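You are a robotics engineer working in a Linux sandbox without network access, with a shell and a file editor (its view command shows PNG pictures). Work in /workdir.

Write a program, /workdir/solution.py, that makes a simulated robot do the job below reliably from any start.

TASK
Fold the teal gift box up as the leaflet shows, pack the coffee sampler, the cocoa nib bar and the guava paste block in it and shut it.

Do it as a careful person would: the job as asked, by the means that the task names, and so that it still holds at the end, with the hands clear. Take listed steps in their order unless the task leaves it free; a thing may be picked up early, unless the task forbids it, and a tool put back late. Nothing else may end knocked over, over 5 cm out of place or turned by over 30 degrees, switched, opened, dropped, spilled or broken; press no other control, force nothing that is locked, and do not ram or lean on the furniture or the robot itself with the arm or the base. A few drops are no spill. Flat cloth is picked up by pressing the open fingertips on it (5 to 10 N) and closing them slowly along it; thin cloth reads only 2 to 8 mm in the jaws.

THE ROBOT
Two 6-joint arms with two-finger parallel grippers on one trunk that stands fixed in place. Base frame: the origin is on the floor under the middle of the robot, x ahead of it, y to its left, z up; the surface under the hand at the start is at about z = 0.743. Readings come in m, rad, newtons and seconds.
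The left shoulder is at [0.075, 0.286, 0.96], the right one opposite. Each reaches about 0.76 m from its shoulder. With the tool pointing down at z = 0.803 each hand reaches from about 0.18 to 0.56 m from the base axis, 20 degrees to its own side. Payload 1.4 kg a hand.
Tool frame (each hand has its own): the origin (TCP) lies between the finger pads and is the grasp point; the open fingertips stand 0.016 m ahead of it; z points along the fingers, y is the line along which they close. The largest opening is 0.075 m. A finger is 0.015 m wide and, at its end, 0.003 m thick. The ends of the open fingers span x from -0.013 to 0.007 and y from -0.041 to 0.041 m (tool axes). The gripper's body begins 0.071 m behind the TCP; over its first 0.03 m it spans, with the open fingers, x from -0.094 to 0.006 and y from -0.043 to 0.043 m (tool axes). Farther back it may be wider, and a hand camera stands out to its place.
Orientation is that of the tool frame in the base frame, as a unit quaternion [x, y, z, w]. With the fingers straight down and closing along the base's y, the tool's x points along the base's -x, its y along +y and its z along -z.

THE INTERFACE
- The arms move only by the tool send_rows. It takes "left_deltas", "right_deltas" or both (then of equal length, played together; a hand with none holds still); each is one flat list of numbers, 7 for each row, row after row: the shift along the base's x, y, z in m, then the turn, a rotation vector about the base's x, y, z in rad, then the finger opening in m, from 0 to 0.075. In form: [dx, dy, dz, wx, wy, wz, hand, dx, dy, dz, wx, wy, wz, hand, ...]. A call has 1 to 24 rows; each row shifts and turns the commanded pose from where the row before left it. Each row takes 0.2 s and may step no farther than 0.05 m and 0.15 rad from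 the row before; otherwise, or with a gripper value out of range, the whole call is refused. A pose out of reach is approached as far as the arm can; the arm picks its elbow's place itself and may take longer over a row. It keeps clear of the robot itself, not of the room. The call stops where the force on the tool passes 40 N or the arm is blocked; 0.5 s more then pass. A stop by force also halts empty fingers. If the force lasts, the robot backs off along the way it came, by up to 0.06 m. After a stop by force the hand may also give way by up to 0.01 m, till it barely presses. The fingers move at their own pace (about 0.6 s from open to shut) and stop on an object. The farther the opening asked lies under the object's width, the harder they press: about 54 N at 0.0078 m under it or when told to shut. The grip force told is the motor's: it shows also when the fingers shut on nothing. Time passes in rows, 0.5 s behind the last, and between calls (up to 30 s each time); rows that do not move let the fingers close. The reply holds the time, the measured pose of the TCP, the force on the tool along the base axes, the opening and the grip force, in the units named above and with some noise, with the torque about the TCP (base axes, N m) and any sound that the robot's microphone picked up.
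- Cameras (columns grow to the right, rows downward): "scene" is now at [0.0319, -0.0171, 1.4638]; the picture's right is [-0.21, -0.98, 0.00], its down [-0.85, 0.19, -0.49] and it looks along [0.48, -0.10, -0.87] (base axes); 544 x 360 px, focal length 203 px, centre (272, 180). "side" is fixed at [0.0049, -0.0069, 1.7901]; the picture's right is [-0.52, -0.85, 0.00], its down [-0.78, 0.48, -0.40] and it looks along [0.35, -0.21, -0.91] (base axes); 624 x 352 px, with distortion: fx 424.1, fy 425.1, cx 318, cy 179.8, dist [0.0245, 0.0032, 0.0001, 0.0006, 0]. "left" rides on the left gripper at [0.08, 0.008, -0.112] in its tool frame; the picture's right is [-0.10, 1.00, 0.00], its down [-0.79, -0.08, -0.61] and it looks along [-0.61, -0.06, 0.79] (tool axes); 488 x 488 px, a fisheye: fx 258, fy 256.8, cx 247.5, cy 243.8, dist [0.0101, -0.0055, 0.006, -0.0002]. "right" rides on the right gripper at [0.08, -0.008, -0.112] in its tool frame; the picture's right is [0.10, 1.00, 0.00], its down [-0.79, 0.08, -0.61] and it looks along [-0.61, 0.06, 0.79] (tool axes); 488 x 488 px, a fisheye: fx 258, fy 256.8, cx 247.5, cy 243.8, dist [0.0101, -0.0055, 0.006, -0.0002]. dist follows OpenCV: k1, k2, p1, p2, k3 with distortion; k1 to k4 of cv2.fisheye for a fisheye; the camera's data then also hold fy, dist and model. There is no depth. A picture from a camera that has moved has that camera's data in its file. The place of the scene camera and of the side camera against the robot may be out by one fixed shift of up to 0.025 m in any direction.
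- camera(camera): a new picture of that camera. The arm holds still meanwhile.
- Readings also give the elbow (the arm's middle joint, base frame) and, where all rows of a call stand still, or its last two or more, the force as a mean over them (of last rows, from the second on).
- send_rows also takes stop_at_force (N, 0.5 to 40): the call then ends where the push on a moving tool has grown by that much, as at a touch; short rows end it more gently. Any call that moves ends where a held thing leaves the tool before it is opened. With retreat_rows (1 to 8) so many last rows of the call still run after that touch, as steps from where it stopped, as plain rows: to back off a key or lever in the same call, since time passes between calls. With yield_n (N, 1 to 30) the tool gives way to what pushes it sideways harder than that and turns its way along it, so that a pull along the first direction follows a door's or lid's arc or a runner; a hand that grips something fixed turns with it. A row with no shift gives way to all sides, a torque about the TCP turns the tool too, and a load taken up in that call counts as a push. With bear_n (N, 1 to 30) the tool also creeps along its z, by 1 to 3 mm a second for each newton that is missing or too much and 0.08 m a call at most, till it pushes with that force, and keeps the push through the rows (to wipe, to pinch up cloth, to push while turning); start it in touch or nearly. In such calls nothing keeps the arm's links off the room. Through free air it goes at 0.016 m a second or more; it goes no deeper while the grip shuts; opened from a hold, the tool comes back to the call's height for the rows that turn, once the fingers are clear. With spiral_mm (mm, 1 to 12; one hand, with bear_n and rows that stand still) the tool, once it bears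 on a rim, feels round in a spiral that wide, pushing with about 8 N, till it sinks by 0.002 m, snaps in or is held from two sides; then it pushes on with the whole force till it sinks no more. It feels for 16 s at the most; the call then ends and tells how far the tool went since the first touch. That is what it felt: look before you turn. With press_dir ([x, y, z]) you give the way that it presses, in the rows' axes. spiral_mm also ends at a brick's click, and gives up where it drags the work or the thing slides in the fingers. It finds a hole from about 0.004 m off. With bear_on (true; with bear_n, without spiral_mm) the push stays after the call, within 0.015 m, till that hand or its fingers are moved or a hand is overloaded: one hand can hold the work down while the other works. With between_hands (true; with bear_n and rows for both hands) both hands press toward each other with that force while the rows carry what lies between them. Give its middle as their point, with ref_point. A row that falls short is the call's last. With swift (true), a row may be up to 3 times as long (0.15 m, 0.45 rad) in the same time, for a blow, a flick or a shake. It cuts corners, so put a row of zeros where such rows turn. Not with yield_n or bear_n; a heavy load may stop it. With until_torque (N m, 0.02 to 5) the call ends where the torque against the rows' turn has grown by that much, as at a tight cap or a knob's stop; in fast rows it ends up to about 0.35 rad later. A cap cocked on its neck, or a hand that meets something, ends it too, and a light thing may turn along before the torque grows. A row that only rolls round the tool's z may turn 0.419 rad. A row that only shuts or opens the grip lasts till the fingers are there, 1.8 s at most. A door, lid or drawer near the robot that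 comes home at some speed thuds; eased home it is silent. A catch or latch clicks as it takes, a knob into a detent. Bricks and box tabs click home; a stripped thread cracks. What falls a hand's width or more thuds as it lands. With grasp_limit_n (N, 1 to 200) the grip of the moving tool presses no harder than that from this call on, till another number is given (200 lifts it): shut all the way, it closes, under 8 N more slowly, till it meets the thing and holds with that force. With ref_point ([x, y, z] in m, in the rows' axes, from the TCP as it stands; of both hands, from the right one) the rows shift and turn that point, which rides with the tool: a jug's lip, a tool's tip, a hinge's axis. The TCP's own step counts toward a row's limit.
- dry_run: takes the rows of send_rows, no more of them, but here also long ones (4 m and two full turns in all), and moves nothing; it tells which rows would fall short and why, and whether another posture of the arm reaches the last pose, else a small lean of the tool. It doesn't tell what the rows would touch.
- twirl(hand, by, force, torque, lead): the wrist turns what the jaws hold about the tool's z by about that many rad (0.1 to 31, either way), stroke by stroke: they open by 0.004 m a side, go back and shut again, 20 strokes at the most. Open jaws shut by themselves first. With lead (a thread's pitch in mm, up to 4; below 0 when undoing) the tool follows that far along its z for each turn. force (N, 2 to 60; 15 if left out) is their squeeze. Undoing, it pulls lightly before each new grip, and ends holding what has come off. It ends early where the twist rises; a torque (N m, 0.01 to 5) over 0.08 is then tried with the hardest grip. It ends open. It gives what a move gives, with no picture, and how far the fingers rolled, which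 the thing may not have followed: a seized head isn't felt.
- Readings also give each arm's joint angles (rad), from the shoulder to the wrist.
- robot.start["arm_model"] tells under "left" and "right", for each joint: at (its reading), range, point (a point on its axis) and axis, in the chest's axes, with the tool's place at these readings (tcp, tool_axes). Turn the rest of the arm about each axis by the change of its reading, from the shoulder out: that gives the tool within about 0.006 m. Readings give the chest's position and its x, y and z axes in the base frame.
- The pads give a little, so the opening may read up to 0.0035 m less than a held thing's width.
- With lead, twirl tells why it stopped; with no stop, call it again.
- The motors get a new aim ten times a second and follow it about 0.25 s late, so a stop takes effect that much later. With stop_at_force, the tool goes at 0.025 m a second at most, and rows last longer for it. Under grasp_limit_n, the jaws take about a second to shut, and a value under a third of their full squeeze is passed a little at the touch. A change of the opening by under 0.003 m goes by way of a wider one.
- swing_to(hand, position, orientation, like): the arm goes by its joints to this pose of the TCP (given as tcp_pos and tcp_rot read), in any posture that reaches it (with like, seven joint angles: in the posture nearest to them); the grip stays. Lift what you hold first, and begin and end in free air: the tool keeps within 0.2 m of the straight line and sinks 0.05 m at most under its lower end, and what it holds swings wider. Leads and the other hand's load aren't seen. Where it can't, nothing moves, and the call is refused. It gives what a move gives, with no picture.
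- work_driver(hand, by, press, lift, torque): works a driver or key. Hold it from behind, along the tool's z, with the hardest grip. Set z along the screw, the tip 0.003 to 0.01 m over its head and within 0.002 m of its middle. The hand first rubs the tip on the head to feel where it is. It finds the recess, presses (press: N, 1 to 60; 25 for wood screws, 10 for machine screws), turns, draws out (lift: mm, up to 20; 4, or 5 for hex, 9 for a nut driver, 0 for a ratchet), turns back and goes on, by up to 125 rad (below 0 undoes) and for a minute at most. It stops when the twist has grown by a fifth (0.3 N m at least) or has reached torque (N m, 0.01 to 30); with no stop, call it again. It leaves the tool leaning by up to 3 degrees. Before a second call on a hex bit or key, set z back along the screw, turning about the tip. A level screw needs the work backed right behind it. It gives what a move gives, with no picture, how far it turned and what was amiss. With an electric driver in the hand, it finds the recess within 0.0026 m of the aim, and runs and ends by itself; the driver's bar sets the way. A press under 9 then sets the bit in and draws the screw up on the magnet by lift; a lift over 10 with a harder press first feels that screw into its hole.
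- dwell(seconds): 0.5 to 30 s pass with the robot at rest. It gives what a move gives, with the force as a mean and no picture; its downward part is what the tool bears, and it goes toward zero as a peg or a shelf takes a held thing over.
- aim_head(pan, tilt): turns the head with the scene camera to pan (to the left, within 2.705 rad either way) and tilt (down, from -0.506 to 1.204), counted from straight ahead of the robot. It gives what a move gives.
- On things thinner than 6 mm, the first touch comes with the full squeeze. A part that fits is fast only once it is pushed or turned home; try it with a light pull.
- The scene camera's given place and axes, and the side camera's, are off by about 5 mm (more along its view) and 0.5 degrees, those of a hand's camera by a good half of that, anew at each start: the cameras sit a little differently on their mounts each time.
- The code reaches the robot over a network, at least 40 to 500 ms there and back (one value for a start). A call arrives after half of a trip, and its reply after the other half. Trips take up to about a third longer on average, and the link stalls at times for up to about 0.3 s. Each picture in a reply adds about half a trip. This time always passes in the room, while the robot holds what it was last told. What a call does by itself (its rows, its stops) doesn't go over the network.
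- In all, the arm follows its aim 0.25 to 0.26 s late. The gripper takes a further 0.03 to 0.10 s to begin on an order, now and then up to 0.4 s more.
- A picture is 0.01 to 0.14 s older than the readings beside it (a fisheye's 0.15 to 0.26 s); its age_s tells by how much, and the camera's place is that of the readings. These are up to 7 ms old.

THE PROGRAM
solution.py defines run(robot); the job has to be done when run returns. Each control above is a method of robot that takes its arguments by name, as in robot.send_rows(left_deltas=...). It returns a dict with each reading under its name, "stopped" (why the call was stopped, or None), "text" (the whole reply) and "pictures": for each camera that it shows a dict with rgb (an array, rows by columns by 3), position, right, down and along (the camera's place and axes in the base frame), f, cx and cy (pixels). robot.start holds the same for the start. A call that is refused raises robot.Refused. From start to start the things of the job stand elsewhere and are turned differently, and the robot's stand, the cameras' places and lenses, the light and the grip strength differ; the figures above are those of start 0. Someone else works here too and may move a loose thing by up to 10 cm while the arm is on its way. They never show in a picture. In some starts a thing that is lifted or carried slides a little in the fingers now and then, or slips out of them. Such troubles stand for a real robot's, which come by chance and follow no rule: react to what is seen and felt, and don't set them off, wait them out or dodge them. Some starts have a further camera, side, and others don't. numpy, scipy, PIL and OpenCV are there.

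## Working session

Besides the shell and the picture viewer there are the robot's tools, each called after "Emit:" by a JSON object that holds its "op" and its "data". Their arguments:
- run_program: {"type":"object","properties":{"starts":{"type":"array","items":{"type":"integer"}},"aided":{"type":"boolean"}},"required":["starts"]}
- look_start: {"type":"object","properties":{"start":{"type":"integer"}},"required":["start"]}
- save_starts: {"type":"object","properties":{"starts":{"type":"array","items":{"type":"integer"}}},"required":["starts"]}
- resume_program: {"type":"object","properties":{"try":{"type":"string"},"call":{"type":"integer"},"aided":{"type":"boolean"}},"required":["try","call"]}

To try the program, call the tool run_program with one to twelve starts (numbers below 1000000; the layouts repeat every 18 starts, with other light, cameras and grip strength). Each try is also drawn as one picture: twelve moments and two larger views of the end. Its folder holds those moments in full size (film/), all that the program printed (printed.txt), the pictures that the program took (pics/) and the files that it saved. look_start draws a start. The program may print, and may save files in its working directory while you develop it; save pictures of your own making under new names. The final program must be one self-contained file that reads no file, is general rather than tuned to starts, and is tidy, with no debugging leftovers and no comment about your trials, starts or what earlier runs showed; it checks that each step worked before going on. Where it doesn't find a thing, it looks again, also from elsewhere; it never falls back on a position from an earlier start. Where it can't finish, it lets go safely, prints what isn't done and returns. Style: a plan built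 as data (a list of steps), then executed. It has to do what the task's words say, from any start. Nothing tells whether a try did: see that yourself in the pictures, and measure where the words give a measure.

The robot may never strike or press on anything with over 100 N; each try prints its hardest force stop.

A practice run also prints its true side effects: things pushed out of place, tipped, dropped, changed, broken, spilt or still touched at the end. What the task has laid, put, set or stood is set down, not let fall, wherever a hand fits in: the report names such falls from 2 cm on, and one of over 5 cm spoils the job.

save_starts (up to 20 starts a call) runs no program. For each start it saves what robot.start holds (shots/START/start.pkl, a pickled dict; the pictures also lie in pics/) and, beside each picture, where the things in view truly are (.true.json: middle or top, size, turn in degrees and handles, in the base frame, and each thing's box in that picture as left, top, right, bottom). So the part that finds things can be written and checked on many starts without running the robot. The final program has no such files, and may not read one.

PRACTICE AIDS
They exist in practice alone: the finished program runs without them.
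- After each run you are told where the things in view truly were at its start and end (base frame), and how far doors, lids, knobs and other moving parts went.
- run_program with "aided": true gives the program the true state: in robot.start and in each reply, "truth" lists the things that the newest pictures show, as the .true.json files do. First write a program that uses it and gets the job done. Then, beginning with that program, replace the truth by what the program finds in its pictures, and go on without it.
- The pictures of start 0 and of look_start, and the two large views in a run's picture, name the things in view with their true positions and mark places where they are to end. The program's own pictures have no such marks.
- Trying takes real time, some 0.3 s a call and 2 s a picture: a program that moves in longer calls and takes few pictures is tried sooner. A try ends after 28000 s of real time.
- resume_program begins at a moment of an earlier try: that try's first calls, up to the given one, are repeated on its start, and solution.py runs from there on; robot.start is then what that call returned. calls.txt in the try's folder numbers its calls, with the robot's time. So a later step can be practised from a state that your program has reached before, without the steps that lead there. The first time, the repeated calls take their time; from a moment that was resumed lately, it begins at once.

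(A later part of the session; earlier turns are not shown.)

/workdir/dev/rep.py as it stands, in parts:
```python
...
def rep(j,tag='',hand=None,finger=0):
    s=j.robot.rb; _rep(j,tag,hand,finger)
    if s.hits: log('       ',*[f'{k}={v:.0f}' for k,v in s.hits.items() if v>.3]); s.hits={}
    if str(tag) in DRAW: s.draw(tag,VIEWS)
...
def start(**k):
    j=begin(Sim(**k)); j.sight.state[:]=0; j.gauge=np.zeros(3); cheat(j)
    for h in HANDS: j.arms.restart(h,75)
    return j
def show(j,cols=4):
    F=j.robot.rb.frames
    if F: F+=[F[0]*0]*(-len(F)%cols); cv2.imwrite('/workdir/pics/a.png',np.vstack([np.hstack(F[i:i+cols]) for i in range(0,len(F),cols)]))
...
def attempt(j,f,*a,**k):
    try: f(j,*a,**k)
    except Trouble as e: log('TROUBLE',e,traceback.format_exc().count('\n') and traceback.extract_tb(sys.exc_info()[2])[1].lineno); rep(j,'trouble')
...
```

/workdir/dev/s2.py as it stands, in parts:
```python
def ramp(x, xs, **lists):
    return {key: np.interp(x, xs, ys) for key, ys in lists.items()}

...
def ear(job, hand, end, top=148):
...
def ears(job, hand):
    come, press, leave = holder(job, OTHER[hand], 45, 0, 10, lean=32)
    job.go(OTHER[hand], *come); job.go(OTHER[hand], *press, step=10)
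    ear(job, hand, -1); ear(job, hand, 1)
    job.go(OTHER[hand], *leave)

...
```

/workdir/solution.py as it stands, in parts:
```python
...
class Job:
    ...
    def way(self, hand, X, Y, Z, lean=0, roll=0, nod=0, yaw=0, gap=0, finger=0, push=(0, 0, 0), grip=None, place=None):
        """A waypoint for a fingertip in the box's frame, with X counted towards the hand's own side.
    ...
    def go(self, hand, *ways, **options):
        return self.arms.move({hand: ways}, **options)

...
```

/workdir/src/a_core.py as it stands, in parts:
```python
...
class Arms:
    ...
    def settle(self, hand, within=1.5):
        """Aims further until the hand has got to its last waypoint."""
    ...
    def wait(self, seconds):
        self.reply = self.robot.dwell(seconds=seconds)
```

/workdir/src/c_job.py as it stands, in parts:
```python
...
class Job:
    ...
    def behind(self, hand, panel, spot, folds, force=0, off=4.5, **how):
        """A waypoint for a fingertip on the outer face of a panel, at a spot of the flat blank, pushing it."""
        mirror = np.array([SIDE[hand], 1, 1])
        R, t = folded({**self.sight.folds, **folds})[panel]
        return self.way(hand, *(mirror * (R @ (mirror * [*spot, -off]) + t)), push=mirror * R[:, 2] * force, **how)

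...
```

```bash
cd /workdir && cat src/c_job.py src/d_steps.py dev/dbg.py dev/mk.sh dev/lg.sh
```

```text
# ---------------------------------------------------------------- the job

class Job:
    def __init__(self, robot):
        self.robot = robot
        self.arms = Arms(robot)
        self.sight = Sight(self.arms)

    def way(self, hand, X, Y, Z, lean=0, roll=0, nod=0, yaw=0, gap=0, finger=0, push=(0, 0, 0), grip=None,
            place=None, floor=0):
        """A waypoint for a fingertip in the box's frame, with X counted towards the hand's own side.

        At roll 0 the fingers close along X, at roll 90 along Y; finger +1 is the outer or the far one.
        With lean the wrist goes to the hand's own side, with nod away from the lid.
        """
        s = SIDE[hand]
        origin, B = frame(self.sight.place if place is None else place)
        R = B @ rot_z(s * yaw) @ rot_x(nod) @ rot_y(s * lean) @ rot_z(90 + s * roll) @ DOWN
        point = fingertip(gap, -s * finger)
        p = origin + B @ [s * X, Y, Z] - R @ point
        lowest = p[2] + R[2] @ fingertip(0, 0) - np.abs(R[2, :2]) @ [6.5, gap / 2 + 2]
        p[2] += max(TABLE + floor - lowest, 0)
        return Way(p, R, gap if grip is None else grip, B @ np.multiply(push, [s, 1, 1]), point)

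    def behind(self, hand, panel, spot, folds, force=0, off=4.5, **how):
        """A waypoint for a fingertip on the outer face of a panel, at a spot of the flat blank, pushing it."""
        mirror = np.array([SIDE[hand], 1, 1])
        R, t = folded({**self.sight.folds, **folds})[panel]
        return self.way(hand, *(mirror * (R @ (mirror * [*spot, -off]) + t)), push=mirror * R[:, 2] * force, **how)

    def tip(self, hand, finger=0):
        """Where a fingertip is, in the terms of way()."""
        s = SIDE[hand]
        (origin, B), (p, R) = frame(self.sight.place), self.arms.pose(hand)
        return B.T @ (p + R @ fingertip(self.arms.opening(hand), -s * finger) - origin) * [s, 1, 1]

    def go(self, hand, *ways, **options):
        return self.arms.move({hand: ways}, **options)

    def both(self, *specs, **options):
        """Both hands through mirrored waypoints."""
        return self.arms.move({h: [self.way(h, *at, **how) for at, how in specs] for h in HANDS}, **options)

    def park(self):
        self.both(((290, 0, 200), dict(gap=75, place=(300, 0, -90))), step=45)

    def find_blank(self):
        self.robot.aim_head(pan=0, tilt=1.05)
        view, pose = self.sight.take('scene')
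        match, self.sight.place[:] = search_blank(view)
        self.sight.box_moved(25, 4)
        self.sight.learn(view, pose)

    def calibrate(self, specs, place=None):
        for at, how in specs:
            self.both((at, dict(gap=75, place=place, **how)), step=45)
            for h in HANDS:
                self.sight.learn(*self.sight.take(h))


def pinch_up(job, hand, X, Y, span, rise, **how):
    """Starts a flat flap: one fingertip holds the card behind the crease, the other takes the flap's edge along."""
    def at(Z, press=0, share=0, gap=75, grip=75):
        tilt = {key: -np.sign(value) * 2.3 * (share == 0) + value * share for key, value in rise.items()}
        return job.way(hand, X, Y, Z, gap=gap, grip=grip, push=(0, 0, -press), **how, **tilt)

    job.go(hand, at(90), at(20))
    job.go(hand, at(3), at(3, 22), step=10)
    rep(job, 'land', hand, how['finger'])  #D
    job.go(hand, at(3, 22, 0, span, 0), at(3, 22, 0, span, 0), grasp_limit_n=15)
    rep(job, 'shut', hand, how['finger'])  #D
    job.go(hand, at(3, 22, 1, span, 0))
    rep(job, 'risen', hand, how['finger'])  #D
    job.go(hand, at(4, 5, 1, span), at(6, 0, 0.9), at(12, 0, 0.5), at(50, 0, 0.3))
    rep(job, 'rest', hand, how['finger'])  #D


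def fold_front_wall(job):
    hand, holder = 'right', 'left'

    def hold(Z, press=0):
        return job.way(holder, 35 + (Z - 5) * 0.7, 50, Z, lean=40, roll=90, gap=70, push=(0, 0, -press))

    def arc(angle, radius=50, inward=0, along=3):
        nod, gap, raised = (np.interp(angle, [60, 120], ends) for ends in ([20, 0], [60, 40], [0, 3]))
        return job.way(hand, 60, -61.5 - radius * cos(angle) - 1.5 * sin(angle),
                       1.5 + radius * sin(angle) - 1.5 * cos(angle) + raised, lean=30, roll=90, nod=nod, gap=gap,
                       finger=-1, push=(0, inward * cos(angle) + along * sin(angle), along * cos(angle) - inward * sin(angle)))

    pinch_up(job, hand, 55, -54.5, 71, dict(nod=-34), roll=90, finger=1)
    cheat(job)  #D
    job.arms.move({hand: [arc(30, 85, along=0)], holder: [hold(60)]})
    job.go(holder, hold(12), hold(5), hold(5, 7), hold(5, 15), step=15)
    job.go(hand, arc(4, 74, along=0), arc(4, 61, along=0), arc(4, 61, 7, 0), arc(15, 61, 7, 2), arc(30, 60, 6),
           arc(45, 56, 4), arc(60, 52, 2), step=10)
    rep(job, '60', hand, -1)  #D
    job.go(hand, *[arc(a, along=4) for a in (75, 90, 105, 122)], step=10)
    rep(job, '122', hand, -1)  #D
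    job.go(holder, hold(5), hold(80))
    rep(job, 'unhold', hand, -1)  #D
    job.go(hand, *[arc(a, along=5) for a in (135, 150, 164)], step=10)
    rep(job, '164', hand, -1)  #D
    job.arms.wait(4)
    job.go(hand, *[arc(a, along=0) for a in (150, 130, 110, 90)], arc(70, 60, along=0), arc(75, 105, along=0))
    rep(job, 'rest', hand, -1)  #D


import pickle, base64, zlib, traceback
np.set_printoptions(precision=1, suppress=True, linewidth=220)
_LOG = []
def log(*a):
    if not _LOG: _LOG.append(open('log.txt', 'w'))
    _LOG[0].write(' '.join(str(x) for x in a) + '\n'); _LOG[0].flush()
class Spy:
    def __init__(s, robot, n0=0):
        s.rb = robot; s.start = robot.start; s.Refused = robot.Refused; s.last = dict(robot.start); s.n = n0; s.k = 0; s.tag = ''; s.job = None; s.rec = []
    def __getattr__(s, name):
        def call(**k):
            s.n += 1
            r = getattr(s.rb, name)(**k); s.last = {**s.last, **r}
            if name == 'camera':
                s.k += 1; c = k['camera']; d = dict(s.last); d['pictures'] = {c: r['pictures'][c]}
                if s.job: d['state'] = s.job.sight.state.copy(); d['spread'] = s.job.sight.spread.copy(); d['folds'] = dict(getattr(s.job.sight, 'folds', {}))
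                pickle.dump(d, open(f'shot{s.k:03d}_{s.tag}_{c}.pkl', 'wb'))
            else:
                note = [l[:230] for l in r['text'].split('\n') if l and not l.startswith(('time', 'left_', 'right_', 'chest', 'head', 'left joints', 'right joints', 'stops so far'))]
                if note: log(f"  !{s.n} t={s.last['time']:.0f}", *note)
            return r
        return call
def truth(j): return {t['name'].replace('teal gift box ', ''): t for t in j.robot.last.get('truth') or []}
def true_place(j):
    b = truth(j).get('teal gift box'); return b and np.array([b['centre'][0] * 1e3, b['centre'][1] * 1e3, b['yaw']])
def rep(j, tag='', hand=None, finger=0):
    T = truth(j); b = T.get('teal gift box'); sh = lambda n: ''.join(w[0] for w in n.split()).upper() if ' ' in n else n
    pos = f"{hand[0]}{j.tip(hand, finger).round().astype(int)} g{j.arms.opening(hand):.0f} F{(frame(j.sight.place)[1].T @ j.robot.last[hand + '_force']).round().astype(int)}" if hand else ''
    log(f"{j.robot.n} {tag}", pos, b and f"box{true_place(j).astype(int)}" + (f" tilt{b['tilt']} z{b['centre'][2]}" if b['tilt'] else ''), ' '.join(f"{sh(n)}={t['now']:.0f}" for n, t in sorted(T.items()) if 'now' in t and abs(t['now']) > 1.5))
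def gauge(j): j.gauge = j.sight.place - true_place(j); log('gauge', j.gauge)
def cheat(j):
    if true_place(j) is not None: j.sight.place[:] = true_place(j) + j.gauge
def snap(j, cam, tag): j.robot.tag = tag; j.robot.camera(camera=cam); j.robot.tag = ''
def save(j, name):
    a = j.arms; d = {k: v for k, v in j.__dict__.items() if k not in ('robot', 'arms', 'sight')}
    e = {k: v for k, v in j.sight.__dict__.items() if k not in ('arms', 'place')}
    st = dict(n=j.robot.n, job=d, sight=e, sent=a.sent, joints=a.joints, slack=a.slack, way={h: tuple(w) for h, w in a.way.items()}, reply={k: v for k, v in j.robot.last.items() if k != 'pictures'})
    pickle.dump(st, open(f'state_{name}.pkl', 'wb')); log(f'== state {name} at call {j.robot.n} t={j.robot.last["time"]:.0f}')
STATE = None
def begin(robot):
    spy = Spy(robot)
    st = STATE and pickle.loads(zlib.decompress(base64.b64decode(STATE)))
    if st: spy.start = {**st['reply'], **robot.start}; spy.last = dict(spy.start); spy.n = st['n']
    j = Job(spy); spy.job = j
    if st:
        j.__dict__.update(st['job']); j.sight.state[:] = st['sight'].pop('state'); j.sight.__dict__.update(st['sight']); a = j.arms
        a.sent, a.joints, a.slack, a.way = st['sent'], st['joints'], st['slack'], {h: Way(*w) for h, w in st['way'].items()}
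    return j
def run(robot):
    j = begin(robot)
    try: main(j)
    except Exception: log(traceback.format_exc()[-900:])
    log('end t=', j.robot.last['time'])
#!/bin/bash
# mk.sh exp.py [RUN STATE]
cd /workdir/dev; cat ../src/[a-e]_*.py dbg.py $1 > ../solution.py
[ -n "$2" ] && python3 -c "
import base64,zlib,glob,pickle
b=open(glob.glob('/workdir/runs/$2*/state_$3.pkl')[0],'rb').read(); print('call',pickle.loads(b)['n'])
open('../solution.py','a').write('\nSTATE=%r\n'%base64.b64encode(zlib.compress(b)))"
python3 -m py_compile ../solution.py
#!/bin/bash
d=$(ls -d /workdir/runs/* | tail -1); cut -c1-${1:-220} $d/log.txt
```

```bash
cd /workdir && cat dev/s1.py dev/s2.py dev/e20.py dev/sim.sh
```

```text
def ear_grip(job, hand, angle, gap=0, back=0, press=0, place=None):
    X, r = 133 + back, 43 + max(back - 50, 0) * 0.5
    return job.way(hand, X, 61.5 + r * cos(angle), 1.5 + r * sin(angle) + np.interp(angle, [70, 90], [0, 3]), lean=52, roll=90, nod=angle - 90, grip=gap, push=(0, 0, -press), place=place)

def back_pinch(job, top=55):
    def at(Z, press=0, nod=-4, gap=75, grip=75):
        return job.way('right', 118, 53.5, Z, roll=90, nod=nod, finger=-1, gap=gap, grip=grip, push=(0, 0, -press))
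    job.arms.move({'right': [at(90), at(20)], 'left': [ear_grip(job, 'left', 70, 75, 110)]})
    job.go('right', at(3), at(3, 22), step=10); rep(job, 'land', 'right', -1)
    job.go('right', *[at(3, 22, -4, 70, 0)] * 2, grasp_limit_n=15); rep(job, 'shut', 'right', -1)
    job.go('right', at(3, 20, 10, 66, 0), at(3, 11, 30, 62, 0), at(3, 8, top, 62, 0)); rep(job, 'risen', 'right', -1)
    return at

def hand_over(job, at, start=60, top=55):
    job.go('left', ear_grip(job, 'left', start, 75, 45), ear_grip(job, 'left', start, 75), step=15); rep(job, 'in', 'left')
    snap(job, 'left', 'in')
    job.go('left', *[ear_grip(job, 'left', start)] * 2, grasp_limit_n=200); rep(job, 'grip', 'left')
    job.go('right', at(4, 4, top, 62), at(6, 0, top), job.way('right', 125, 20, 40, roll=90, nod=top - 10, finger=-1, gap=75), job.way('right', 190, 0, 100, roll=90, nod=20, lean=30, gap=75)); rep(job, 'let go', 'left')
    job.arms.move({'left': [ear_grip(job, 'left', 88)], 'right': [ear_grip(job, 'right', 88, 75, 110)]}); rep(job, '88', 'left')
    job.go('right', ear_grip(job, 'right', 88, 75), step=15)
    job.go('right', *[ear_grip(job, 'right', 88)] * 2, grasp_limit_n=200); rep(job, 'both', 'right')

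def back_over(job, goal=(400, 0, -90), top=146):
    job.arms.move({h: [ear_grip(job, h, 88, place=goal)] for h in HANDS}, step=15); job.sight.place[:] = goal; rep(job, 'moved', 'right')
    for a in (120, 135, top):
        job.arms.move({h: [ear_grip(job, h, b) for b in (a - 8, a)] for h in HANDS}); rep(job, a, 'right')
    snap(job, 'scene', 'over')
    job.arms.wait(10)
    job.arms.move({h: [ear_grip(job, h, b) for b in (130, 115, 100, 86)] for h in HANDS}); rep(job, 'back', 'right')
    job.arms.move({h: [ear_grip(job, h, 86, 50)] * 3 + [ear_grip(job, h, 86, 50, 70)] for h in HANDS}); rep(job, 'rest', 'right')

def ramp(x, xs, **lists):
    return {key: np.interp(x, xs, ys) for key, ys in lists.items()}

def holder(job, hand, X, Y, force, lean=40, nod=0):
    def at(Z, press=0):
        return job.way(hand, X + Z * 0.3, Y - Z * sin(nod), Z, lean=lean, roll=90, nod=nod, floor=3, push=(0, 0, -press))
    return [at(110), at(20)], [at(0), at(0, force)], [at(0), at(30), at(110)]

def front_wall(job, top=147):
    hand = 'right'; come, press, leave = holder(job, 'left', 55, 30, 14, nod=15)
    def at(a, r=50, force=None, off=2):
        return job.behind(hand, 'front', (55, -61.5 - r), {'front': a}, a / 35 if force is None else force, off, lean=30, roll=90, finger=-1, floor=2, **ramp(a, [25, 60, 120], nod=[30, 22, 0], gap=[60, 55, 40]))
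    job.arms.move({hand: [at(60, 110, 0), at(20, 85, 0)], 'left': come})
    job.go('left', *press, step=10)
    job.go(hand, at(4, 76, 0), at(4, 56, 0), step=10); rep(job, 'under', hand, -1)
    for a in (30, 60, 90, 120, top):
        job.go(hand, at(a - 15), at(a), step=10); rep(job, a, hand, -1)
    job.arms.settle(hand); rep(job, 'top', hand, -1); job.arms.wait(10)
    job.go(hand, *[at(a, force=0) for a in (130, 110, 90, 70)], at(70, 110, 0), step=15); rep(job, 'rest', hand, -1)
    job.go('left', *leave)

def ear(job, hand, end, top=148):
    name = f"{hand} {'front' if end < 0 else 'back'} ear"
    def at(a, r=44, h=26, force=None, off=5):
        return job.behind(hand, name, (95 + r, end * (61.5 + h)), {name: a}, a / 60 if force is None else force, off,
                          lean=44, roll=75, nod=np.interp(a, [15, 60, 115], [20, 15, -10] if end < 0 else [-20, 20, 20]))
    job.go(hand, job.way(hand, 190, end * 30, 90, lean=44, roll=75), at(-8, 85, 30, 0), at(-12, force=0))
    for a in (30, 60, 90, 120, top):
        job.go(hand, at(a - 15), at(a), step=10); rep(job, f'{end}:{a}', hand)
    job.arms.settle(hand); rep(job, 'top', hand); job.arms.wait(10)
    job.go(hand, *[at(a, force=0) for a in (130, 110, 90, 70)], at(60, 60, 35, 0), at(60, 90, 100, 0), step=15); rep(job, 'rest', hand)

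def ears(job, hand):
    come, press, leave = holder(job, OTHER[hand], 45, 0, 10, lean=32)
    job.go(OTHER[hand], *come); job.go(OTHER[hand], *press, step=10)
    ear(job, hand, -1); ear(job, hand, 1)
    job.go(OTHER[hand], *leave)

def roll(job, hand, pause=None):
    come, press, leave = holder(job, OTHER[hand], 45, 0, 12, lean=32)
    T = range(8)
    def at(t, spot=212, force=None, off=4):
        outer, bend = np.interp(t, T, [0, 25, 55, 85, 90, 90, 90, 90]), np.interp(t, T, [0, 32, 50, 70, 100, 130, 155, 175])
        folds = {f'{hand} outer': outer, f'{hand} top': bend / 2, f'{hand} inner': bend / 2}
        how = ramp(t, T, nod=[12, 20, 25, 25, 25, 25, 25, 25], lean=[56, 50, 32, 12, 3, 0, 0, 0], gap=[0, 0, 0, 0, 62, 52, 34, 18], force=[0, 1, 1.5, 2, 2.5, 2, 1, 0])
        if force is not None: how['force'] = force
        return job.behind(hand, f'{hand} inner', (spot, -5), folds, off=off, finger=-1, floor=2, **how)
    job.arms.move({hand: [at(0, 255, off=-90), at(0, 250, off=-20)], OTHER[hand]: come}); job.go(OTHER[hand], *press, step=10)
    job.go(hand, at(0, 245, off=-3), at(0, off=-3), step=10); rep(job, 'under', hand, -1)
    for t in range(1, 8):
        job.go(hand, at(t - 0.5), at(t), step=10); rep(job, f'roll{t}', hand, -1)
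        if pause: pause(t)
    w = job.way(hand, 94.5, -5, 22, nod=25, grip=0)
    job.go(hand, w, w, w, grasp_limit_n=200); rep(job, 'click', hand, -1)
    job.go(hand, *[w._replace(grip=30)] * 3, job.way(hand, 94.5, -40, 100, nod=25, grip=30)); rep(job, 'rest', hand, -1)
    job.go(OTHER[hand], *leave)

def ear_grip(job, hand, angle, gap=0, back=0, press=0, place=None):
    X, r = 133 + back, 43 + max(back - 50, 0) * 0.5
    return job.way(hand, X, 61.5 + r * cos(angle), 1.5 + r * sin(angle) + np.interp(angle, [70, 90], [0, 3]), lean=52, roll=90, nod=angle - 90, grip=gap, push=(0, 0, -press), place=place)

def back_pinch(job, top=55):
    def at(Z, press=0, nod=-4, gap=75, grip=75):
        return job.way('right', 118, 53.5, Z, roll=90, nod=nod, finger=-1, gap=gap, grip=grip, push=(0, 0, -press))
    job.arms.move({'right': [at(90), at(20)], 'left': [ear_grip(job, 'left', 70, 75, 110)]})
    job.go('right', at(3), at(3, 22), step=10); rep(job, 'land', 'right', -1)
    job.go('right', *[at(3, 22, -4, 70, 0)] * 2, grasp_limit_n=15); rep(job, 'shut', 'right', -1)
    job.go('right', at(3, 20, 10, 66, 0), at(3, 11, 30, 62, 0), at(3, 8, top, 62, 0)); rep(job, 'risen', 'right', -1)
    return at

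def hand_over(job, at, start=60, top=55):
    job.go('left', ear_grip(job, 'left', start, 75, 45), ear_grip(job, 'left', start, 75), step=15); rep(job, 'in', 'left')
    snap(job, 'left', 'in')
    job.go('left', *[ear_grip(job, 'left', start)] * 2, grasp_limit_n=200); rep(job, 'grip', 'left')
    job.go('right', at(4, 4, top, 62), at(6, 0, top), job.way('right', 125, 20, 40, roll=90, nod=top - 10, finger=-1, gap=75), job.way('right', 190, 0, 100, roll=90, nod=20, lean=30, gap=75)); rep(job, 'let go', 'left')
    job.arms.move({'left': [ear_grip(job, 'left', 88)], 'right': [ear_grip(job, 'right', 88, 75, 110)]}); rep(job, '88', 'left')
    job.go('right', ear_grip(job, 'right', 88, 75), step=15)
    job.go('right', *[ear_grip(job, 'right', 88)] * 2, grasp_limit_n=200); rep(job, 'both', 'right')

def back_over(job, goal=(400, 0, -90), top=146):
    job.arms.move({h: [ear_grip(job, h, 88, place=goal)] for h in HANDS}, step=15); job.sight.place[:] = goal; rep(job, 'moved', 'right')
    for a in (120, 135, top):
        job.arms.move({h: [ear_grip(job, h, b) for b in (a - 8, a)] for h in HANDS}); rep(job, a, 'right')
    snap(job, 'scene', 'over')
    job.arms.wait(10)
    job.arms.move({h: [ear_grip(job, h, b) for b in (130, 115, 100, 86)] for h in HANDS}); rep(job, 'back', 'right')
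    job.arms.move({h: [ear_grip(job, h, 86, 50)] * 3 + [ear_grip(job, h, 86, 50, 70)] for h in HANDS}); rep(job, 'rest', 'right')

def main(j):
    at=back_pinch(j); save(j,'bp')
    hand_over(j,at,62); save(j,'both'); snap(j,'right','both'); back_over(j); save(j,'bw'); snap(j,'scene','rest')
#!/bin/bash
python3 rep.py | sed -E 's/ ?LIW=1[123] LWT=1[123]//; s/ ?[lr]F.:base=[0-9]+//g; s/ F\[[^]]*\]//' | grep -v '^ *$'
```

```bash
cd /workdir && cat dev/rep.py; cat dev/v.py; ls runs | tail -5; ls pics | head -50
```

```text
"""My own rough physics stand-in (from measured sizes), for designing moves."""
import mujoco,sys,pickle,glob,os,io,traceback
SRC=''.join(open(f).read() for f in sorted(glob.glob('/workdir/src/[a-e]_*.py')))
exec(SRC)
np.set_printoptions(precision=1,suppress=True,linewidth=200)
from scipy.spatial import ConvexHull
S=lambda v:' '.join(f'{x:.6g}' for x in np.ravel(v))
def panels():
    P=[('base',None,(0,0),None,[(-96.6,-60),(96.6,-60),(96.6,60),(-96.6,60)])]
    R=lambda x0,x1,y0,y1:[(x0,y0),(x1,y0),(x1,y1),(x0,y1)]
    P+=[('front wall','base',(0,-61.5),(-1,0,0),R(-93.5,93.5,-125.3,-63)),('back wall','base',(0,61.5),(1,0,0),R(-93.5,93.5,63,125.1)),
        ('lid','back wall',(0,126.6),(1,0,0),R(-85.7,85.7,128.1,244.6)),('tuck flap','lid',(0,246.1),(1,0,0),[(-81,247.6),(81,247.6),(81,286),(72,301.5),(63,304),(-63,304),(-72,301.5),(-81,286)])]
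    for s,n in((1,'right'),(-1,'left')):
        M=lambda p:[(s*x,y) for x,y in p]; ax=(0,-s,0)
        for t,w in((-1,'front'),(1,'back')): P.append((f'{n} {w} ear',w+' wall',(s*95,0),ax,M([(x,t*y) for x,y in[(96.5,64),(147,64),(150,67),(150,107.5),(126,122),(96.5,124)]])))
        P+=[(n+' outer wall','base',(s*98.1,0),ax,M(R(99.6,161.7,-62.5,62.5))),(n+' wall top',n+' outer wall',(s*163.2,0),ax,M(R(164.7,168.5,-58.7,58.7))),
            (n+' inner wall',n+' wall top',(s*170,0),ax,M([(171.5,-58.7),(230,-56),(230,56),(171.5,58.7)])),
            (n+' lid wing','lid',(s*87.2,0),ax,M([(88.7,128.5),(99,131.5),(110,137.5),(120,147),(128,157),(141,179),(141,219),(88.7,238)]))]
    return P
PAN=panels(); SEC=[(0,-9,4,2),(28,-36,5,6.5),(45,-60,5,14),(58,-92,6,21),(80,-92,6,24)]
GOODS={'coffee sampler':(46,85,20),'cocoa nib bar':(40,88,16),'guava paste block':(42,70,17)}
def build(place,goods,mu):
    meshes=[]; verts={}
    def mesh(name,v,attr): v=np.array(v,float)/1e3; meshes.append(f'<mesh name="{name}" vertex="{S(v)}"/>'); return f'<geom name="{name}" type="mesh" mesh="{name}" {attr}/>'
    def panel(name):
        _,par,o,ax,poly=next(p for p in PAN if p[0]==name); po=next((p[2] for p in PAN if p[0]==par),None)
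        g=mesh(name,[(x-o[0],y-o[1],z) for x,y in poly for z in(-1.5,1.5)],'density="160" contype="1" conaffinity="1"'); kids=''.join(panel(p[0]) for p in PAN if p[1]==name)
        if par is None: return f'<body name="base" pos="{place[0]/1e3} {place[1]/1e3} 0.7445" euler="0 0 {np.radians(place[2])}"><freejoint/>{g}{kids}</body>'
        L=np.ptp(np.array(poly)@np.abs(ax[:2])); k=0.25*L/190; hi=1.65 if 'top' in name or 'inner' in name else 3.05
        return f'<body name="{name}" pos="{(o[0]-po[0])/1e3} {(o[1]-po[1])/1e3} 0"><joint name="{name}" axis="{S(ax)}" stiffness="{k}" damping="{k*.03}" armature="2e-5" range="-1.7 {hi}"/>{g}{kids}</body>'
    def arm(h):
        q0=np.array([0,0,np.pi/2,0,np.pi/2,0]); p,R,P,A=forward(h,q0); x=''; prev=np.zeros(3)
        for i in range(6):
            kp=STIFFNESS[i]/1e3; x+=f'<body name="{h}{i}" pos="{S((P[i]-prev)/1e3)}"><inertial pos="0 0 0" mass="{[1,1,1,.4,.3,.3][i]}" diaginertia=".002 .002 .002"/><joint name="{h}{i}" axis="{S(A[i])}" stiffness="{kp}" damping="{kp*.07}" frictionloss="{kp*STICTION[i]}" solreffriction=".004 1" solimpfriction=".99 .999 .001" armature="{.03 if i<3 else .003}"/>'; prev=P[i]
            if i in(3,4): x+=f'<geom name="{h[0]}wrist{i}" type="sphere" size=".04" contype="1" conaffinity="1"/>'
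        a='contype="1" conaffinity="1" mass=".03"'; x+=f'<body name="{h}" pos="{S((p-prev)/1e3)}" quat="{S(np.roll(Rotation.from_matrix(R).as_quat(),1))}">'
        bx=lambda n,x0,x1,y0,y1,h0,h1:mesh(h[0]+n,[(X,Y,16-H) for X in(x0,x1) for Y in(y0,y1) for H in(h0,h1)],a); c=-8*SIDE[h]
        x+=bx('palm',-94,6,-43,43,84,117)+bx('motor',-74,-14,-30,30,117,160)+bx('cam',66,106,c-17,c+17,116,156)+bx('stalk',-14,70,c-8,c+8,135,152)
        for s in(1,-1):
            x+=f'<body name="{h}f{s}"><joint name="{h}f{s}" type="slide" axis="0 {s} 0" range="-.001 .0376" damping="150" armature="1"/>'
            for i in range(4): x+=mesh(f'{h[0]}F{"+" if s*-SIDE[h]>0 else "-"}{i}',[(X,s*Y,16-H) for H,x0,x1,t in SEC[i:i+2] for X in(x0,x1) for Y in(0,t)],a+f' friction="{mu[1]}"')
            x+='</body>'
        return x+'</body>'*7
    body=panel('base')+arm('left')+arm('right')
    for n,(x,y,a) in goods.items(): body+=f'<body name="{n}" pos="{x/1e3} {y/1e3} {.743+GOODS[n][2]/2e3}" euler="0 0 {np.radians(a)}"><freejoint/><geom name="{n}" type="box" size="{S(np.array(GOODS[n])/2e3)}" mass=".05"/></body>'
    eq=''.join(f'<joint joint1="{h}f1" joint2="{h}f-1" solref=".004 1"/>' for h in HANDS); ex=''.join(f'<exclude body1="{h}f1" body2="{h}f-1"/><exclude body1="{h}" body2="{h}4"/><exclude body1="{h}" body2="{h}3"/><exclude body1="{h}3" body2="{h}4"/><exclude body1="{h} outer wall" body2="{h} inner wall"/>' for h in HANDS)
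    return f'''<mujoco><compiler angle="radian"/><option timestep="0.001" integrator="implicitfast" cone="elliptic" impratio="10"/><default><geom friction="{mu[0]}" solref=".003 1" solimp=".99 .999 .0005"/></default><asset>{''.join(meshes)}</asset>
<worldbody><geom name="table" type="plane" size="1 1 .1" pos="0 0 .743" friction="{mu[2]}"/><geom name="platform" type="box" size=".15 .5 .008" pos="0 0 .885"/>{body}</worldbody><equality>{eq}</equality><contact>{ex}</contact></mujoco>'''
short=lambda n:''.join(w[0] for w in n.split()).upper() if ' ' in n else n
class Sim:
    Refused=RuntimeError
    def __init__(s,place=(350,0,-90),folds={},goods={},seed=None,mu=(.6,.9,.7),err=1.):
        s.m=m=mujoco.MjModel.from_xml_string(build(place,goods,mu)); s.d=d=mujoco.MjData(m); s.goods=goods
        s.cr=[p[0] for p in PAN[1:]]; s.ci=np.array([m.joint(n).qposadr[0] for n in s.cr]); s.cmd={}; s.lim=dict(left=54.,right=54.); s.g={}; s.hits={}; s.frames=[]; s.lock=set(); s.off={}
        s.q0=np.array([0,0,np.pi/2,0,np.pi/2,0]); s.qi={h:m.joint(h+'0').qposadr[0]+np.arange(6) for h in HANDS}; s.vi={h:m.joint(h+'0').dofadr[0]+np.arange(6) for h in HANDS}
        for n,a in folds.items(): i=s.ci[[short(c) for c in s.cr].index(n)]; d.qpos[i]=m.qpos_spring[i]=np.radians(a)
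        rng=np.random.default_rng(seed)
        for h in HANDS:
            s.cmd[h]=(np.array([300,-290.*SIDE[h],960]),DOWN); q=inverse(h,*s.cmd[h])[0]; d.qpos[s.qi[h]]=m.qpos_spring[s.qi[h]]=q-s.q0; s.g[h]=75
            for f in(1,-1): d.joint(f'{h}f{f}').qpos=.0375
            s.off[h]=np.zeros(6) if seed is None else rng.normal(size=6)*[.003,.002,.002,.004,.004,.008]*err
        s.gj={h:[m.joint(f'{h}f{f}') for f in(1,-1)] for h in HANDS}; s.armv=np.concatenate([np.r_[s.vi[h],[j.dofadr[0] for j in s.gj[h]]] for h in HANDS]); s.names=[m.geom(i).name for i in range(m.ngeom)]
        s.aim={h:d.qpos[s.qi[h]].copy() for h in HANDS}; mujoco.mj_forward(m,d); s.tick(10); s.start=s.reply()
    def force(s,h):
        q=s.d.qpos[s.qi[h]]; p,R,P,A=forward(h,q+s.q0); J=np.vstack([np.cross(A,p-P).T/1e3,A.T]); return -np.linalg.lstsq(J.T,STIFFNESS/1e3*(s.m.qpos_spring[s.qi[h]]-q-.07*s.d.qvel[s.vi[h]]),rcond=.01)[0]
    def tick(s,n):
        m,d=s.m,s.d; f=np.zeros(6)
        for _ in range(n):
            d.qfrc_applied[s.armv]=d.qfrc_bias[s.armv]
            for h in HANDS:
                m.qpos_spring[s.qi[h]]+=(s.aim[h]-m.qpos_spring[s.qi[h]])*.07; g=sum(d.qpos[j.qposadr[0]] for j in s.gj[h])*1e3; e=s.g[h]-g-(8 if s.g[h]<.5 else 0)
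                for j in s.gj[h]: d.qfrc_applied[j.dofadr[0]]+=np.clip(e*(3 if abs(e)<2 else 6.9),-s.lim[h],20)
            th=d.qpos[s.ci]; st=m.qpos_spring[s.ci]; y=.24; tgt=np.where(th>y,.57*(th-y),-9); slow=np.where(th>y,.6*(th-.045),-9)
            st=np.maximum(st,tgt); st+=np.maximum(slow-st,0)*.01/3; st=np.where(th<st-y*1.5,st-(st-y*1.5-th)*.01,st)
            for h in HANDS:
                i=[s.cr.index(f'{h} {n}') for n in('outer wall','wall top','inner wall')]
                if h in s.lock or th[i].min()>1.47 and th[i].sum()>4.62: s.lock.add(h); st[i]=np.pi/2; m.jnt_stiffness[[m.joint(s.cr[k]).id for k in i]]=5
            m.qpos_spring[s.ci]=st; mujoco.mj_step(m,d,10)
            if _%5==0:
                for k,(a,b) in enumerate(d.contact.geom):
                    a,b=s.names[a],s.names[b]; hand=lambda n:n[0] in'lr' and ' ' not in n and n!='lid'
                    if hand(b): a,b=b,a
                    if hand(a): mujoco.mj_contactForce(m,d,k,f); key=(a[:3] if a[1]=='F' and a[3] in'01' else a)+':'+short(b); s.hits[key]=max(s.hits.get(key,0),f[0])
    def reply(s,stopped=None):
        d=s.d; r=dict(time=d.time,stopped=stopped,text=stopped or'',pictures={})
        for h in HANDS:
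            p,R=forward(h,d.qpos[s.qi[h]]+s.q0-s.off[h])[:2]; F=s.force(h); r.update({h+'_tcp_pos':p/1e3,h+'_tcp_rot':Rotation.from_matrix(R).as_quat(),h+'_force':F[:3],h+'_torque':F[3:],h+'_grip_width':sum(d.qpos[j.qposadr[0]] for j in s.gj[h]),h+'_grip_force':0})
        T=[]
        for n in['base',*s.goods]: b=d.body(n); R=b.xmat.reshape(3,3); T.append(dict(name='teal gift box' if n=='base' else n,centre=b.xpos.round(4),yaw=round(np.degrees(np.arctan2(R[1,0],R[0,0])),1),tilt=int(np.degrees(np.arccos(min(1,R[2,2]))))))
        r['truth']=T+[dict(name='teal gift box '+n,now=np.degrees(d.qpos[i])) for n,i in zip(s.cr,s.ci)]; return r
    def send_rows(s,grasp_limit_n=None,**k):
        D={h:np.reshape(k[h+'_deltas'],(-1,7)) for h in HANDS if h+'_deltas' in k}; s.tick(10)
        for i in range(len(next(iter(D.values())))):
            for t in range(2):
                for h,r in D.items():
                    if grasp_limit_n: s.lim[h]=min(54,grasp_limit_n*.8)
                    p,R=s.cmd[h]; s.cmd[h]=(p+r[i,:3]*500,turn(r[i,3:6]/2)@R); s.aim[h]=inverse(h,*s.cmd[h])[0]-s.q0+s.off[h]; s.g[h]=r[i,6]*1e3
                s.tick(10)
            if any(np.linalg.norm(s.force(h)[:3])>40 for h in HANDS):
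                for h in HANDS: s.aim[h]=s.d.qpos[s.qi[h]].copy(); s.cmd[h]=forward(h,s.aim[h]+s.q0-s.off[h])[:2]
                s.tick(50); return s.reply(f'force stop in row {i}')
            if len(D[h])<3 and i==len(D[h])-1 and any(abs(s.g[h]-sum(s.d.qpos[j.qposadr[0]] for j in s.gj[h])*1e3)>3 for h in D): s.tick(80)
        s.tick(50); return s.reply()
    def dwell(s,seconds):
        s.tick(50); th=s.d.qpos[s.ci]; st=s.m.qpos_spring[s.ci]; s.m.qpos_spring[s.ci]=st+np.maximum(np.where(th>.24,.6*(th-.045),-9)-st,0)*(1-np.exp(-seconds/3)); s.tick(30); s.d.time+=seconds; return s.reply()
    def camera(s,camera): return {'pictures':{camera:None}}
    def aim_head(s,**k): return s.reply()
    def draw(s,tag,views=((-60,25),)):
        m,d=s.m,s.d; c=d.body('base').xpos+[0,0,.07]; out=[]
        for az,el in views:
            V=rot_x(el-90)@rot_z(90+az); im=np.full((300,380,3),235,np.uint8); Z=np.full((300,380),-9.)
            for g in range(2,m.ngeom):
                if m.geom_type[g]==7: i=m.geom_dataid[g]; v=m.mesh_vert[m.mesh_vertadr[i]:][:m.mesh_vertnum[i]]
                elif m.geom_type[g]==6: v=np.array([[a,b,e] for a in(-1,1) for b in(-1,1) for e in(-1,1)])*m.geom_size[g]
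                else: continue
                v=(v@d.geom_xmat[g].reshape(3,3).T+d.geom_xpos[g]-c)@V.T; H=ConvexHull(v); n=s.names[g]; col=np.array((200,190,60) if n in s.cr+['base'] else (60,60,220) if n in s.goods else (120,120,120) if n[0]=='r' else (110,150,190))
                for t,e in zip(H.simplices,H.equations):
                    if e[2]<.02: continue
                    k=np.zeros((300,380),np.uint8); cv2.fillConvexPoly(k,np.int32(v[t,:2]*[850,-850]+[190,160]),1); y,x=np.nonzero(k); z=np.minimum(-(e[0]*(x-190)/850-e[1]*(y-160)/850+e[3])/e[2],v[t,2].max()); ok=z>Z[y,x]
                    Z[y[ok],x[ok]]=z[ok]; im[y[ok],x[ok]]=col*(.65+.35*e[:3]@[.4,.7,.6])
            im[(np.abs(cv2.Laplacian(Z,-1))>.012)]=30; cv2.putText(im,str(tag),(3,14),0,.5,(0,0,0)); s.frames.append(im)
DBG=open('/workdir/dev/dbg.py').read(); exec(DBG); _rep=rep; QUIET=False; DRAW=(); VIEWS=((-60,25),)
def log(*a):
    if not QUIET: print(*a)
def rep(j,tag='',hand=None,finger=0):
    s=j.robot.rb; _rep(j,tag,hand,finger)
    if s.hits: log('       ',*[f'{k}={v:.0f}' for k,v in s.hits.items() if v>.3]); s.hits={}
    if str(tag) in DRAW: s.draw(tag,VIEWS)
def snap(*a): pass
def save(*a): pass
def start(**k):
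    j=begin(Sim(**k)); j.sight.state[:]=0; j.gauge=np.zeros(3); cheat(j)
    for h in HANDS: j.arms.restart(h,75)
    return j
def show(j,cols=4):
    F=j.robot.rb.frames
    if F: F+=[F[0]*0]*(-len(F)%cols); cv2.imwrite('/workdir/pics/a.png',np.vstack([np.hstack(F[i:i+cols]) for i in range(0,len(F),cols)]))
def setq(j,folds=None,**ways):
    s=j.robot.rb; m,d=s.m,s.d; mg=9
    if folds is not None:
        d.qpos[s.ci]=0
        for n,a in folds.items(): d.qpos[s.ci[[short(c) for c in s.cr].index(n)]]=np.radians(a)
    for h,w in ways.items():
        q,k=inverse(h,w.p,w.R); mg=min(mg,k); d.qpos[s.qi[h]]=q-s.q0
        for f in(1,-1): d.joint(f'{h}f{f}').qpos=w.grip/2e3
    mujoco.mj_kinematics(m,d); return mg
def clr(j,h,skip=(),other=False):
    s=j.robot.rb; m,d=s.m,s.d; N=s.names; hand=lambda n:n[0] in'lr' and ' ' not in n and n!='lid'; out=[]
    A=[i for i,n in enumerate(N) if hand(n) and n[0]==h[0]]; B=[i for i,n in enumerate(N) if not hand(n) or other and n[0]!=h[0]]
    for a in A:
        for b in B:
            if b>0 and np.linalg.norm(d.geom_xpos[a]-d.geom_xpos[b])>m.geom_rbound[a]+m.geom_rbound[b]+.03: continue
            key=N[a][1:]+':'+short(N[b])
            v=mujoco.mj_geomDistance(m,d,a,b,.04,None)*1e3
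            if N[a][1]=='F' and N[a][3]=='0' and (short(N[b]) in skip or b==0) and v>-1: continue
            out.append((round(v,1),key))
    return sorted(out)
SHORT={'front':'FW','back':'BW','lid':'lid','tuck':'TF',**{f'{h} {a}':h[0].upper()+b for h in HANDS for a,b in(('front ear','FE'),('back ear','BE'),('wing','LW'),('outer','OW'),('top','WT'),('inner','IW'))}}
def dp(j,hand,steps,wayf,foldf,skip,leans,nods,rolls,cap=14,smooth=.04,others={},most=99):
    import itertools
    G=np.array(list(itertools.product(leans,nods,rolls)),float); Rs=Rotation.from_matrix([j.way(hand,0,0,0,lean=a,nod=b,roll=c).R for a,b,c in G]).as_quat(); D=np.degrees(2*np.arccos(np.clip(np.abs(Rs@Rs.T),0,1)))
    def one(a,g):
        mg=setq(j,{SHORT[k]:v for k,v in {**j.sight.folds,**foldf(a)}.items()},**others,**{hand:wayf(a,lean=g[0],nod=g[1],roll=g[2])})
        return mg,([x for x in clr(j,hand,skip,bool(others)) if x[0]!=0]+[(40,'')] if mg>.1 else [(-30,'ik')])
    cost=0; back=[]
    for a in steps:
        c=np.array([(cap-min(cap,cl[0][0],mg*50))**2/cap for mg,cl in(one(a,g) for g in G)])
        T=np.add(cost,np.zeros(len(G)))[:,None]+smooth*D**2/30+(D>most)*99; back.append(T.argmin(0)); cost=T.min(0)+c
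    k=cost.argmin(); out=[]
    for b in back[::-1]: out.append(G[k]); k=b[k]
    for a,g in zip(steps,out[::-1]): mg,cl=one(a,g); print(a,'lean,nod,roll',g,round(mg,2),cl[:3])
def attempt(j,f,*a,**k):
    try: f(j,*a,**k)
    except Trouble as e: log('TROUBLE',e,traceback.format_exc().count('\n') and traceback.extract_tb(sys.exc_info()[2])[1].lineno); rep(j,'trouble')
if __name__=='__main__': exec(sys.stdin.read())
import sys,glob,pickle,cv2,numpy as np
def lastrun(): return sorted(glob.glob('/workdir/runs/*'),key=lambda p:int(p.split('/')[-1].split('_')[0]))[-1]
def mont(ims,cols,w=None):
    H=max(i.shape[0] for i in ims);W=max(i.shape[1] for i in ims)
    ims=[cv2.copyMakeBorder(i,0,H-i.shape[0],0,W-i.shape[1],0) for i in ims]
    while len(ims)%cols: ims.append(np.zeros_like(ims[0]))
    return np.vstack([np.hstack(ims[i:i+cols]) for i in range(0,len(ims),cols)])
if __name__=='__main__':
    d=lastrun() if sys.argv[1]=='-' else glob.glob('/workdir/runs/'+sys.argv[1]+'*')[0]
    fs=sorted(glob.glob(d+'/shot*.pkl')); cols=int(sys.argv[2]); sc=float(sys.argv[3])
    sel=sys.argv[4:]
    if sel:
        out=[]
        for a in sel:
            if a[0].isdigit():
                lo,hi=(a.split('-')+[a])[:2]; out+=[f for f in fs if int(lo)<=int(f.split('shot')[-1][:3])<=int(hi)]
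            else: out+=[f for f in fs if a in f.split('/')[-1]]
        fs=out
    ims=[]
    for f in fs:
        r=pickle.load(open(f,'rb')); n,c=list(r['pictures'].items())[0]; im=c['rgb']
        if n in('left','right'): im=im[:400]
        im=(255*(im/255.)**0.8).astype(np.uint8)
        k=sc*488/im.shape[1]
        im=cv2.resize(im,None,fx=k,fy=k,interpolation=cv2.INTER_CUBIC if k>1 else cv2.INTER_AREA)
        cv2.putText(im,f.split('/')[-1][4:-4],(3,14),0,0.5,(255,255,0),1); ims.append(im)
    cv2.imwrite('/workdir/pics/a.png',mont(ims,cols)[...,::-1])
025_start4
026_start4
027_start4
028_start4
029_start4
a.png
b.png
m0.png
m1.png
```

View /workdir/start0/pics/000_scene.png

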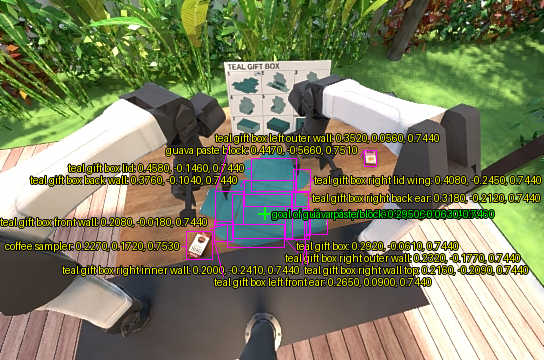

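```bash
cd /workdir/dev && python3 - <<'EOF'
s=open('s2.py').read()
a=s.index('def ear(job'); b=s.index('def ears(job')
new='''def ear(job, hand, end, top=148):
    name = f"{hand} {'front' if end < 0 else 'back'} ear"
    def at(a, r=44, h=26, force=None, off=5):
        how = ramp(a, [15, 60, 115], lean=[44] * 3, roll=[75] * 3, nod=[20, 15, -10]) if end < 0 else \\
            ramp(a, [-10, 15, 50, 80, 95, 148], lean=[44, 50, 50, 50, 42, 22], nod=[-20, -20, 0, 28, 36, 40], roll=[75, 62, 30, -10, -10, 25])
        return job.behind(hand, name, (95 + r, end * (61.5 + h)), {name: a}, a / 60 if force is None else force, off, **how)
    job.go(hand, job.way(hand, 210, end * 60, 90, lean=44, roll=75), at(-8, 85, 30, 0), at(-12, force=0))
    for a in (30, 60, 90, 120, top):
        job.go(hand, at(a - 15), at(a), step=10); rep(job, f'{end}:{a}', hand)
    job.arms.settle(hand); rep(job, 'top', hand); job.arms.wait(10)
    job.go(hand, *[at(a, force=0) for a in (130, 110, 90, 70)], at(60, 60, 35, 0), at(60, 90, 100, 0), step=15); rep(job, 'rest', hand)

'''
s=s[:a]+new+s[b:]
s=s.replace("ear(job, hand, -1); ear(job, hand, 1)","ear(job, hand, 1); ear(job, hand, -1)")
open('s2.py','w').write(s)
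EOF
./sim.sh <<'EOF'
exec(open('s1.py').read()+open('s2.py').read())
F={'BW':83,'FW':86,'RIW':12,'RWT':12,'LIW':12,'LWT':12}
j=start(place=(400,0,-90),folds=F); j.sight.folds.update(back=83,front=86)
DRAW=('1:30','1:90','1:148','-1:30','-1:90','-1:148','rest'); VIEWS=((-120,30),)
attempt(j,ears,'right'); show(j)
EOF
```

```text
4 1:30 r[135  49  29] g-3 box[400   0 -90] BW=85 FW=86 RBE=29 RIW=12 RWT=12
        rF+:RBE=1
5 1:60 r[121  32  31] g-3 box[400   0 -90] BW=84 FW=86 RBE=58 RIW=12 RWT=12
        rF+:RBE=1
6 1:90 r[102  23  31] g-3 box[400   0 -90] BW=85 FW=86 RBE=85 RIW=12 RWT=12
        rF+:RBE=1 rF-2:RLW=1 rF-3:RLW=1
7 1:120 r[76 28 35] g-3 box[414   7 -84] BW=81 FW=86 lid=-2 RBE=43 RIW=12 RLW=30 RWT=12
        rF-2:RLW=2 rF-3:RLW=15 rF+:RBE=2 lwrist4:lid=3
8 1:148 r[52 50 44] g-3 box[414   7 -84] BW=82 FW=86 RBE=43 RIW=12 RLW=30 RWT=12
9 top r[60 38 30] g-3 box[414   7 -84] BW=82 FW=86 RBE=43 RIW=12 RLW=30 RWT=12
11 rest r[144  -1 110] g-3 box[414   7 -84] BW=82 FW=86 RBE=43 RIW=12 RLW=30 RWT=12
13 -1:30 r[135 -42  31] g-3 box[414   7 -84] BW=82 FW=86 RBE=43 RIW=12 RLW=30 RWT=12
14 -1:60 r[122 -28  30] g-3 box[414   7 -84] BW=82 FW=91 RBE=43 RFE=22 RIW=12 RLW=30 RWT=12
        rF-:RFE=1
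15 -1:90 r[117 -31  30] g-3 box[414   7 -84] BW=82 FW=92 RBE=43 RFE=37 RIW=12 RLW=30 RWT=12
        rF-:RFE=1 rF+:RFE=12
16 -1:120 r[117 -39  34] g-3 box[414   7 -84] BW=82 FW=92 RBE=43 RFE=38 RIW=12 RLW=30 RWT=12
        rF+:RFE=19
17 -1:148 r[116 -40  33] g-3 box[414   7 -84] BW=82 FW=92 RBE=43 RFE=40 RIW=12 RLW=30 RWT=12
        rF+:RFE=23
  !19 t=48 force stop in row 0
TROUBLE force stop in row 0 69
19 trouble  box[414   8 -84] BW=82 FW=92 RBE=43 RFE=43 RIW=12 RLW=30 RWT=12
        rF+:RFE=33
```

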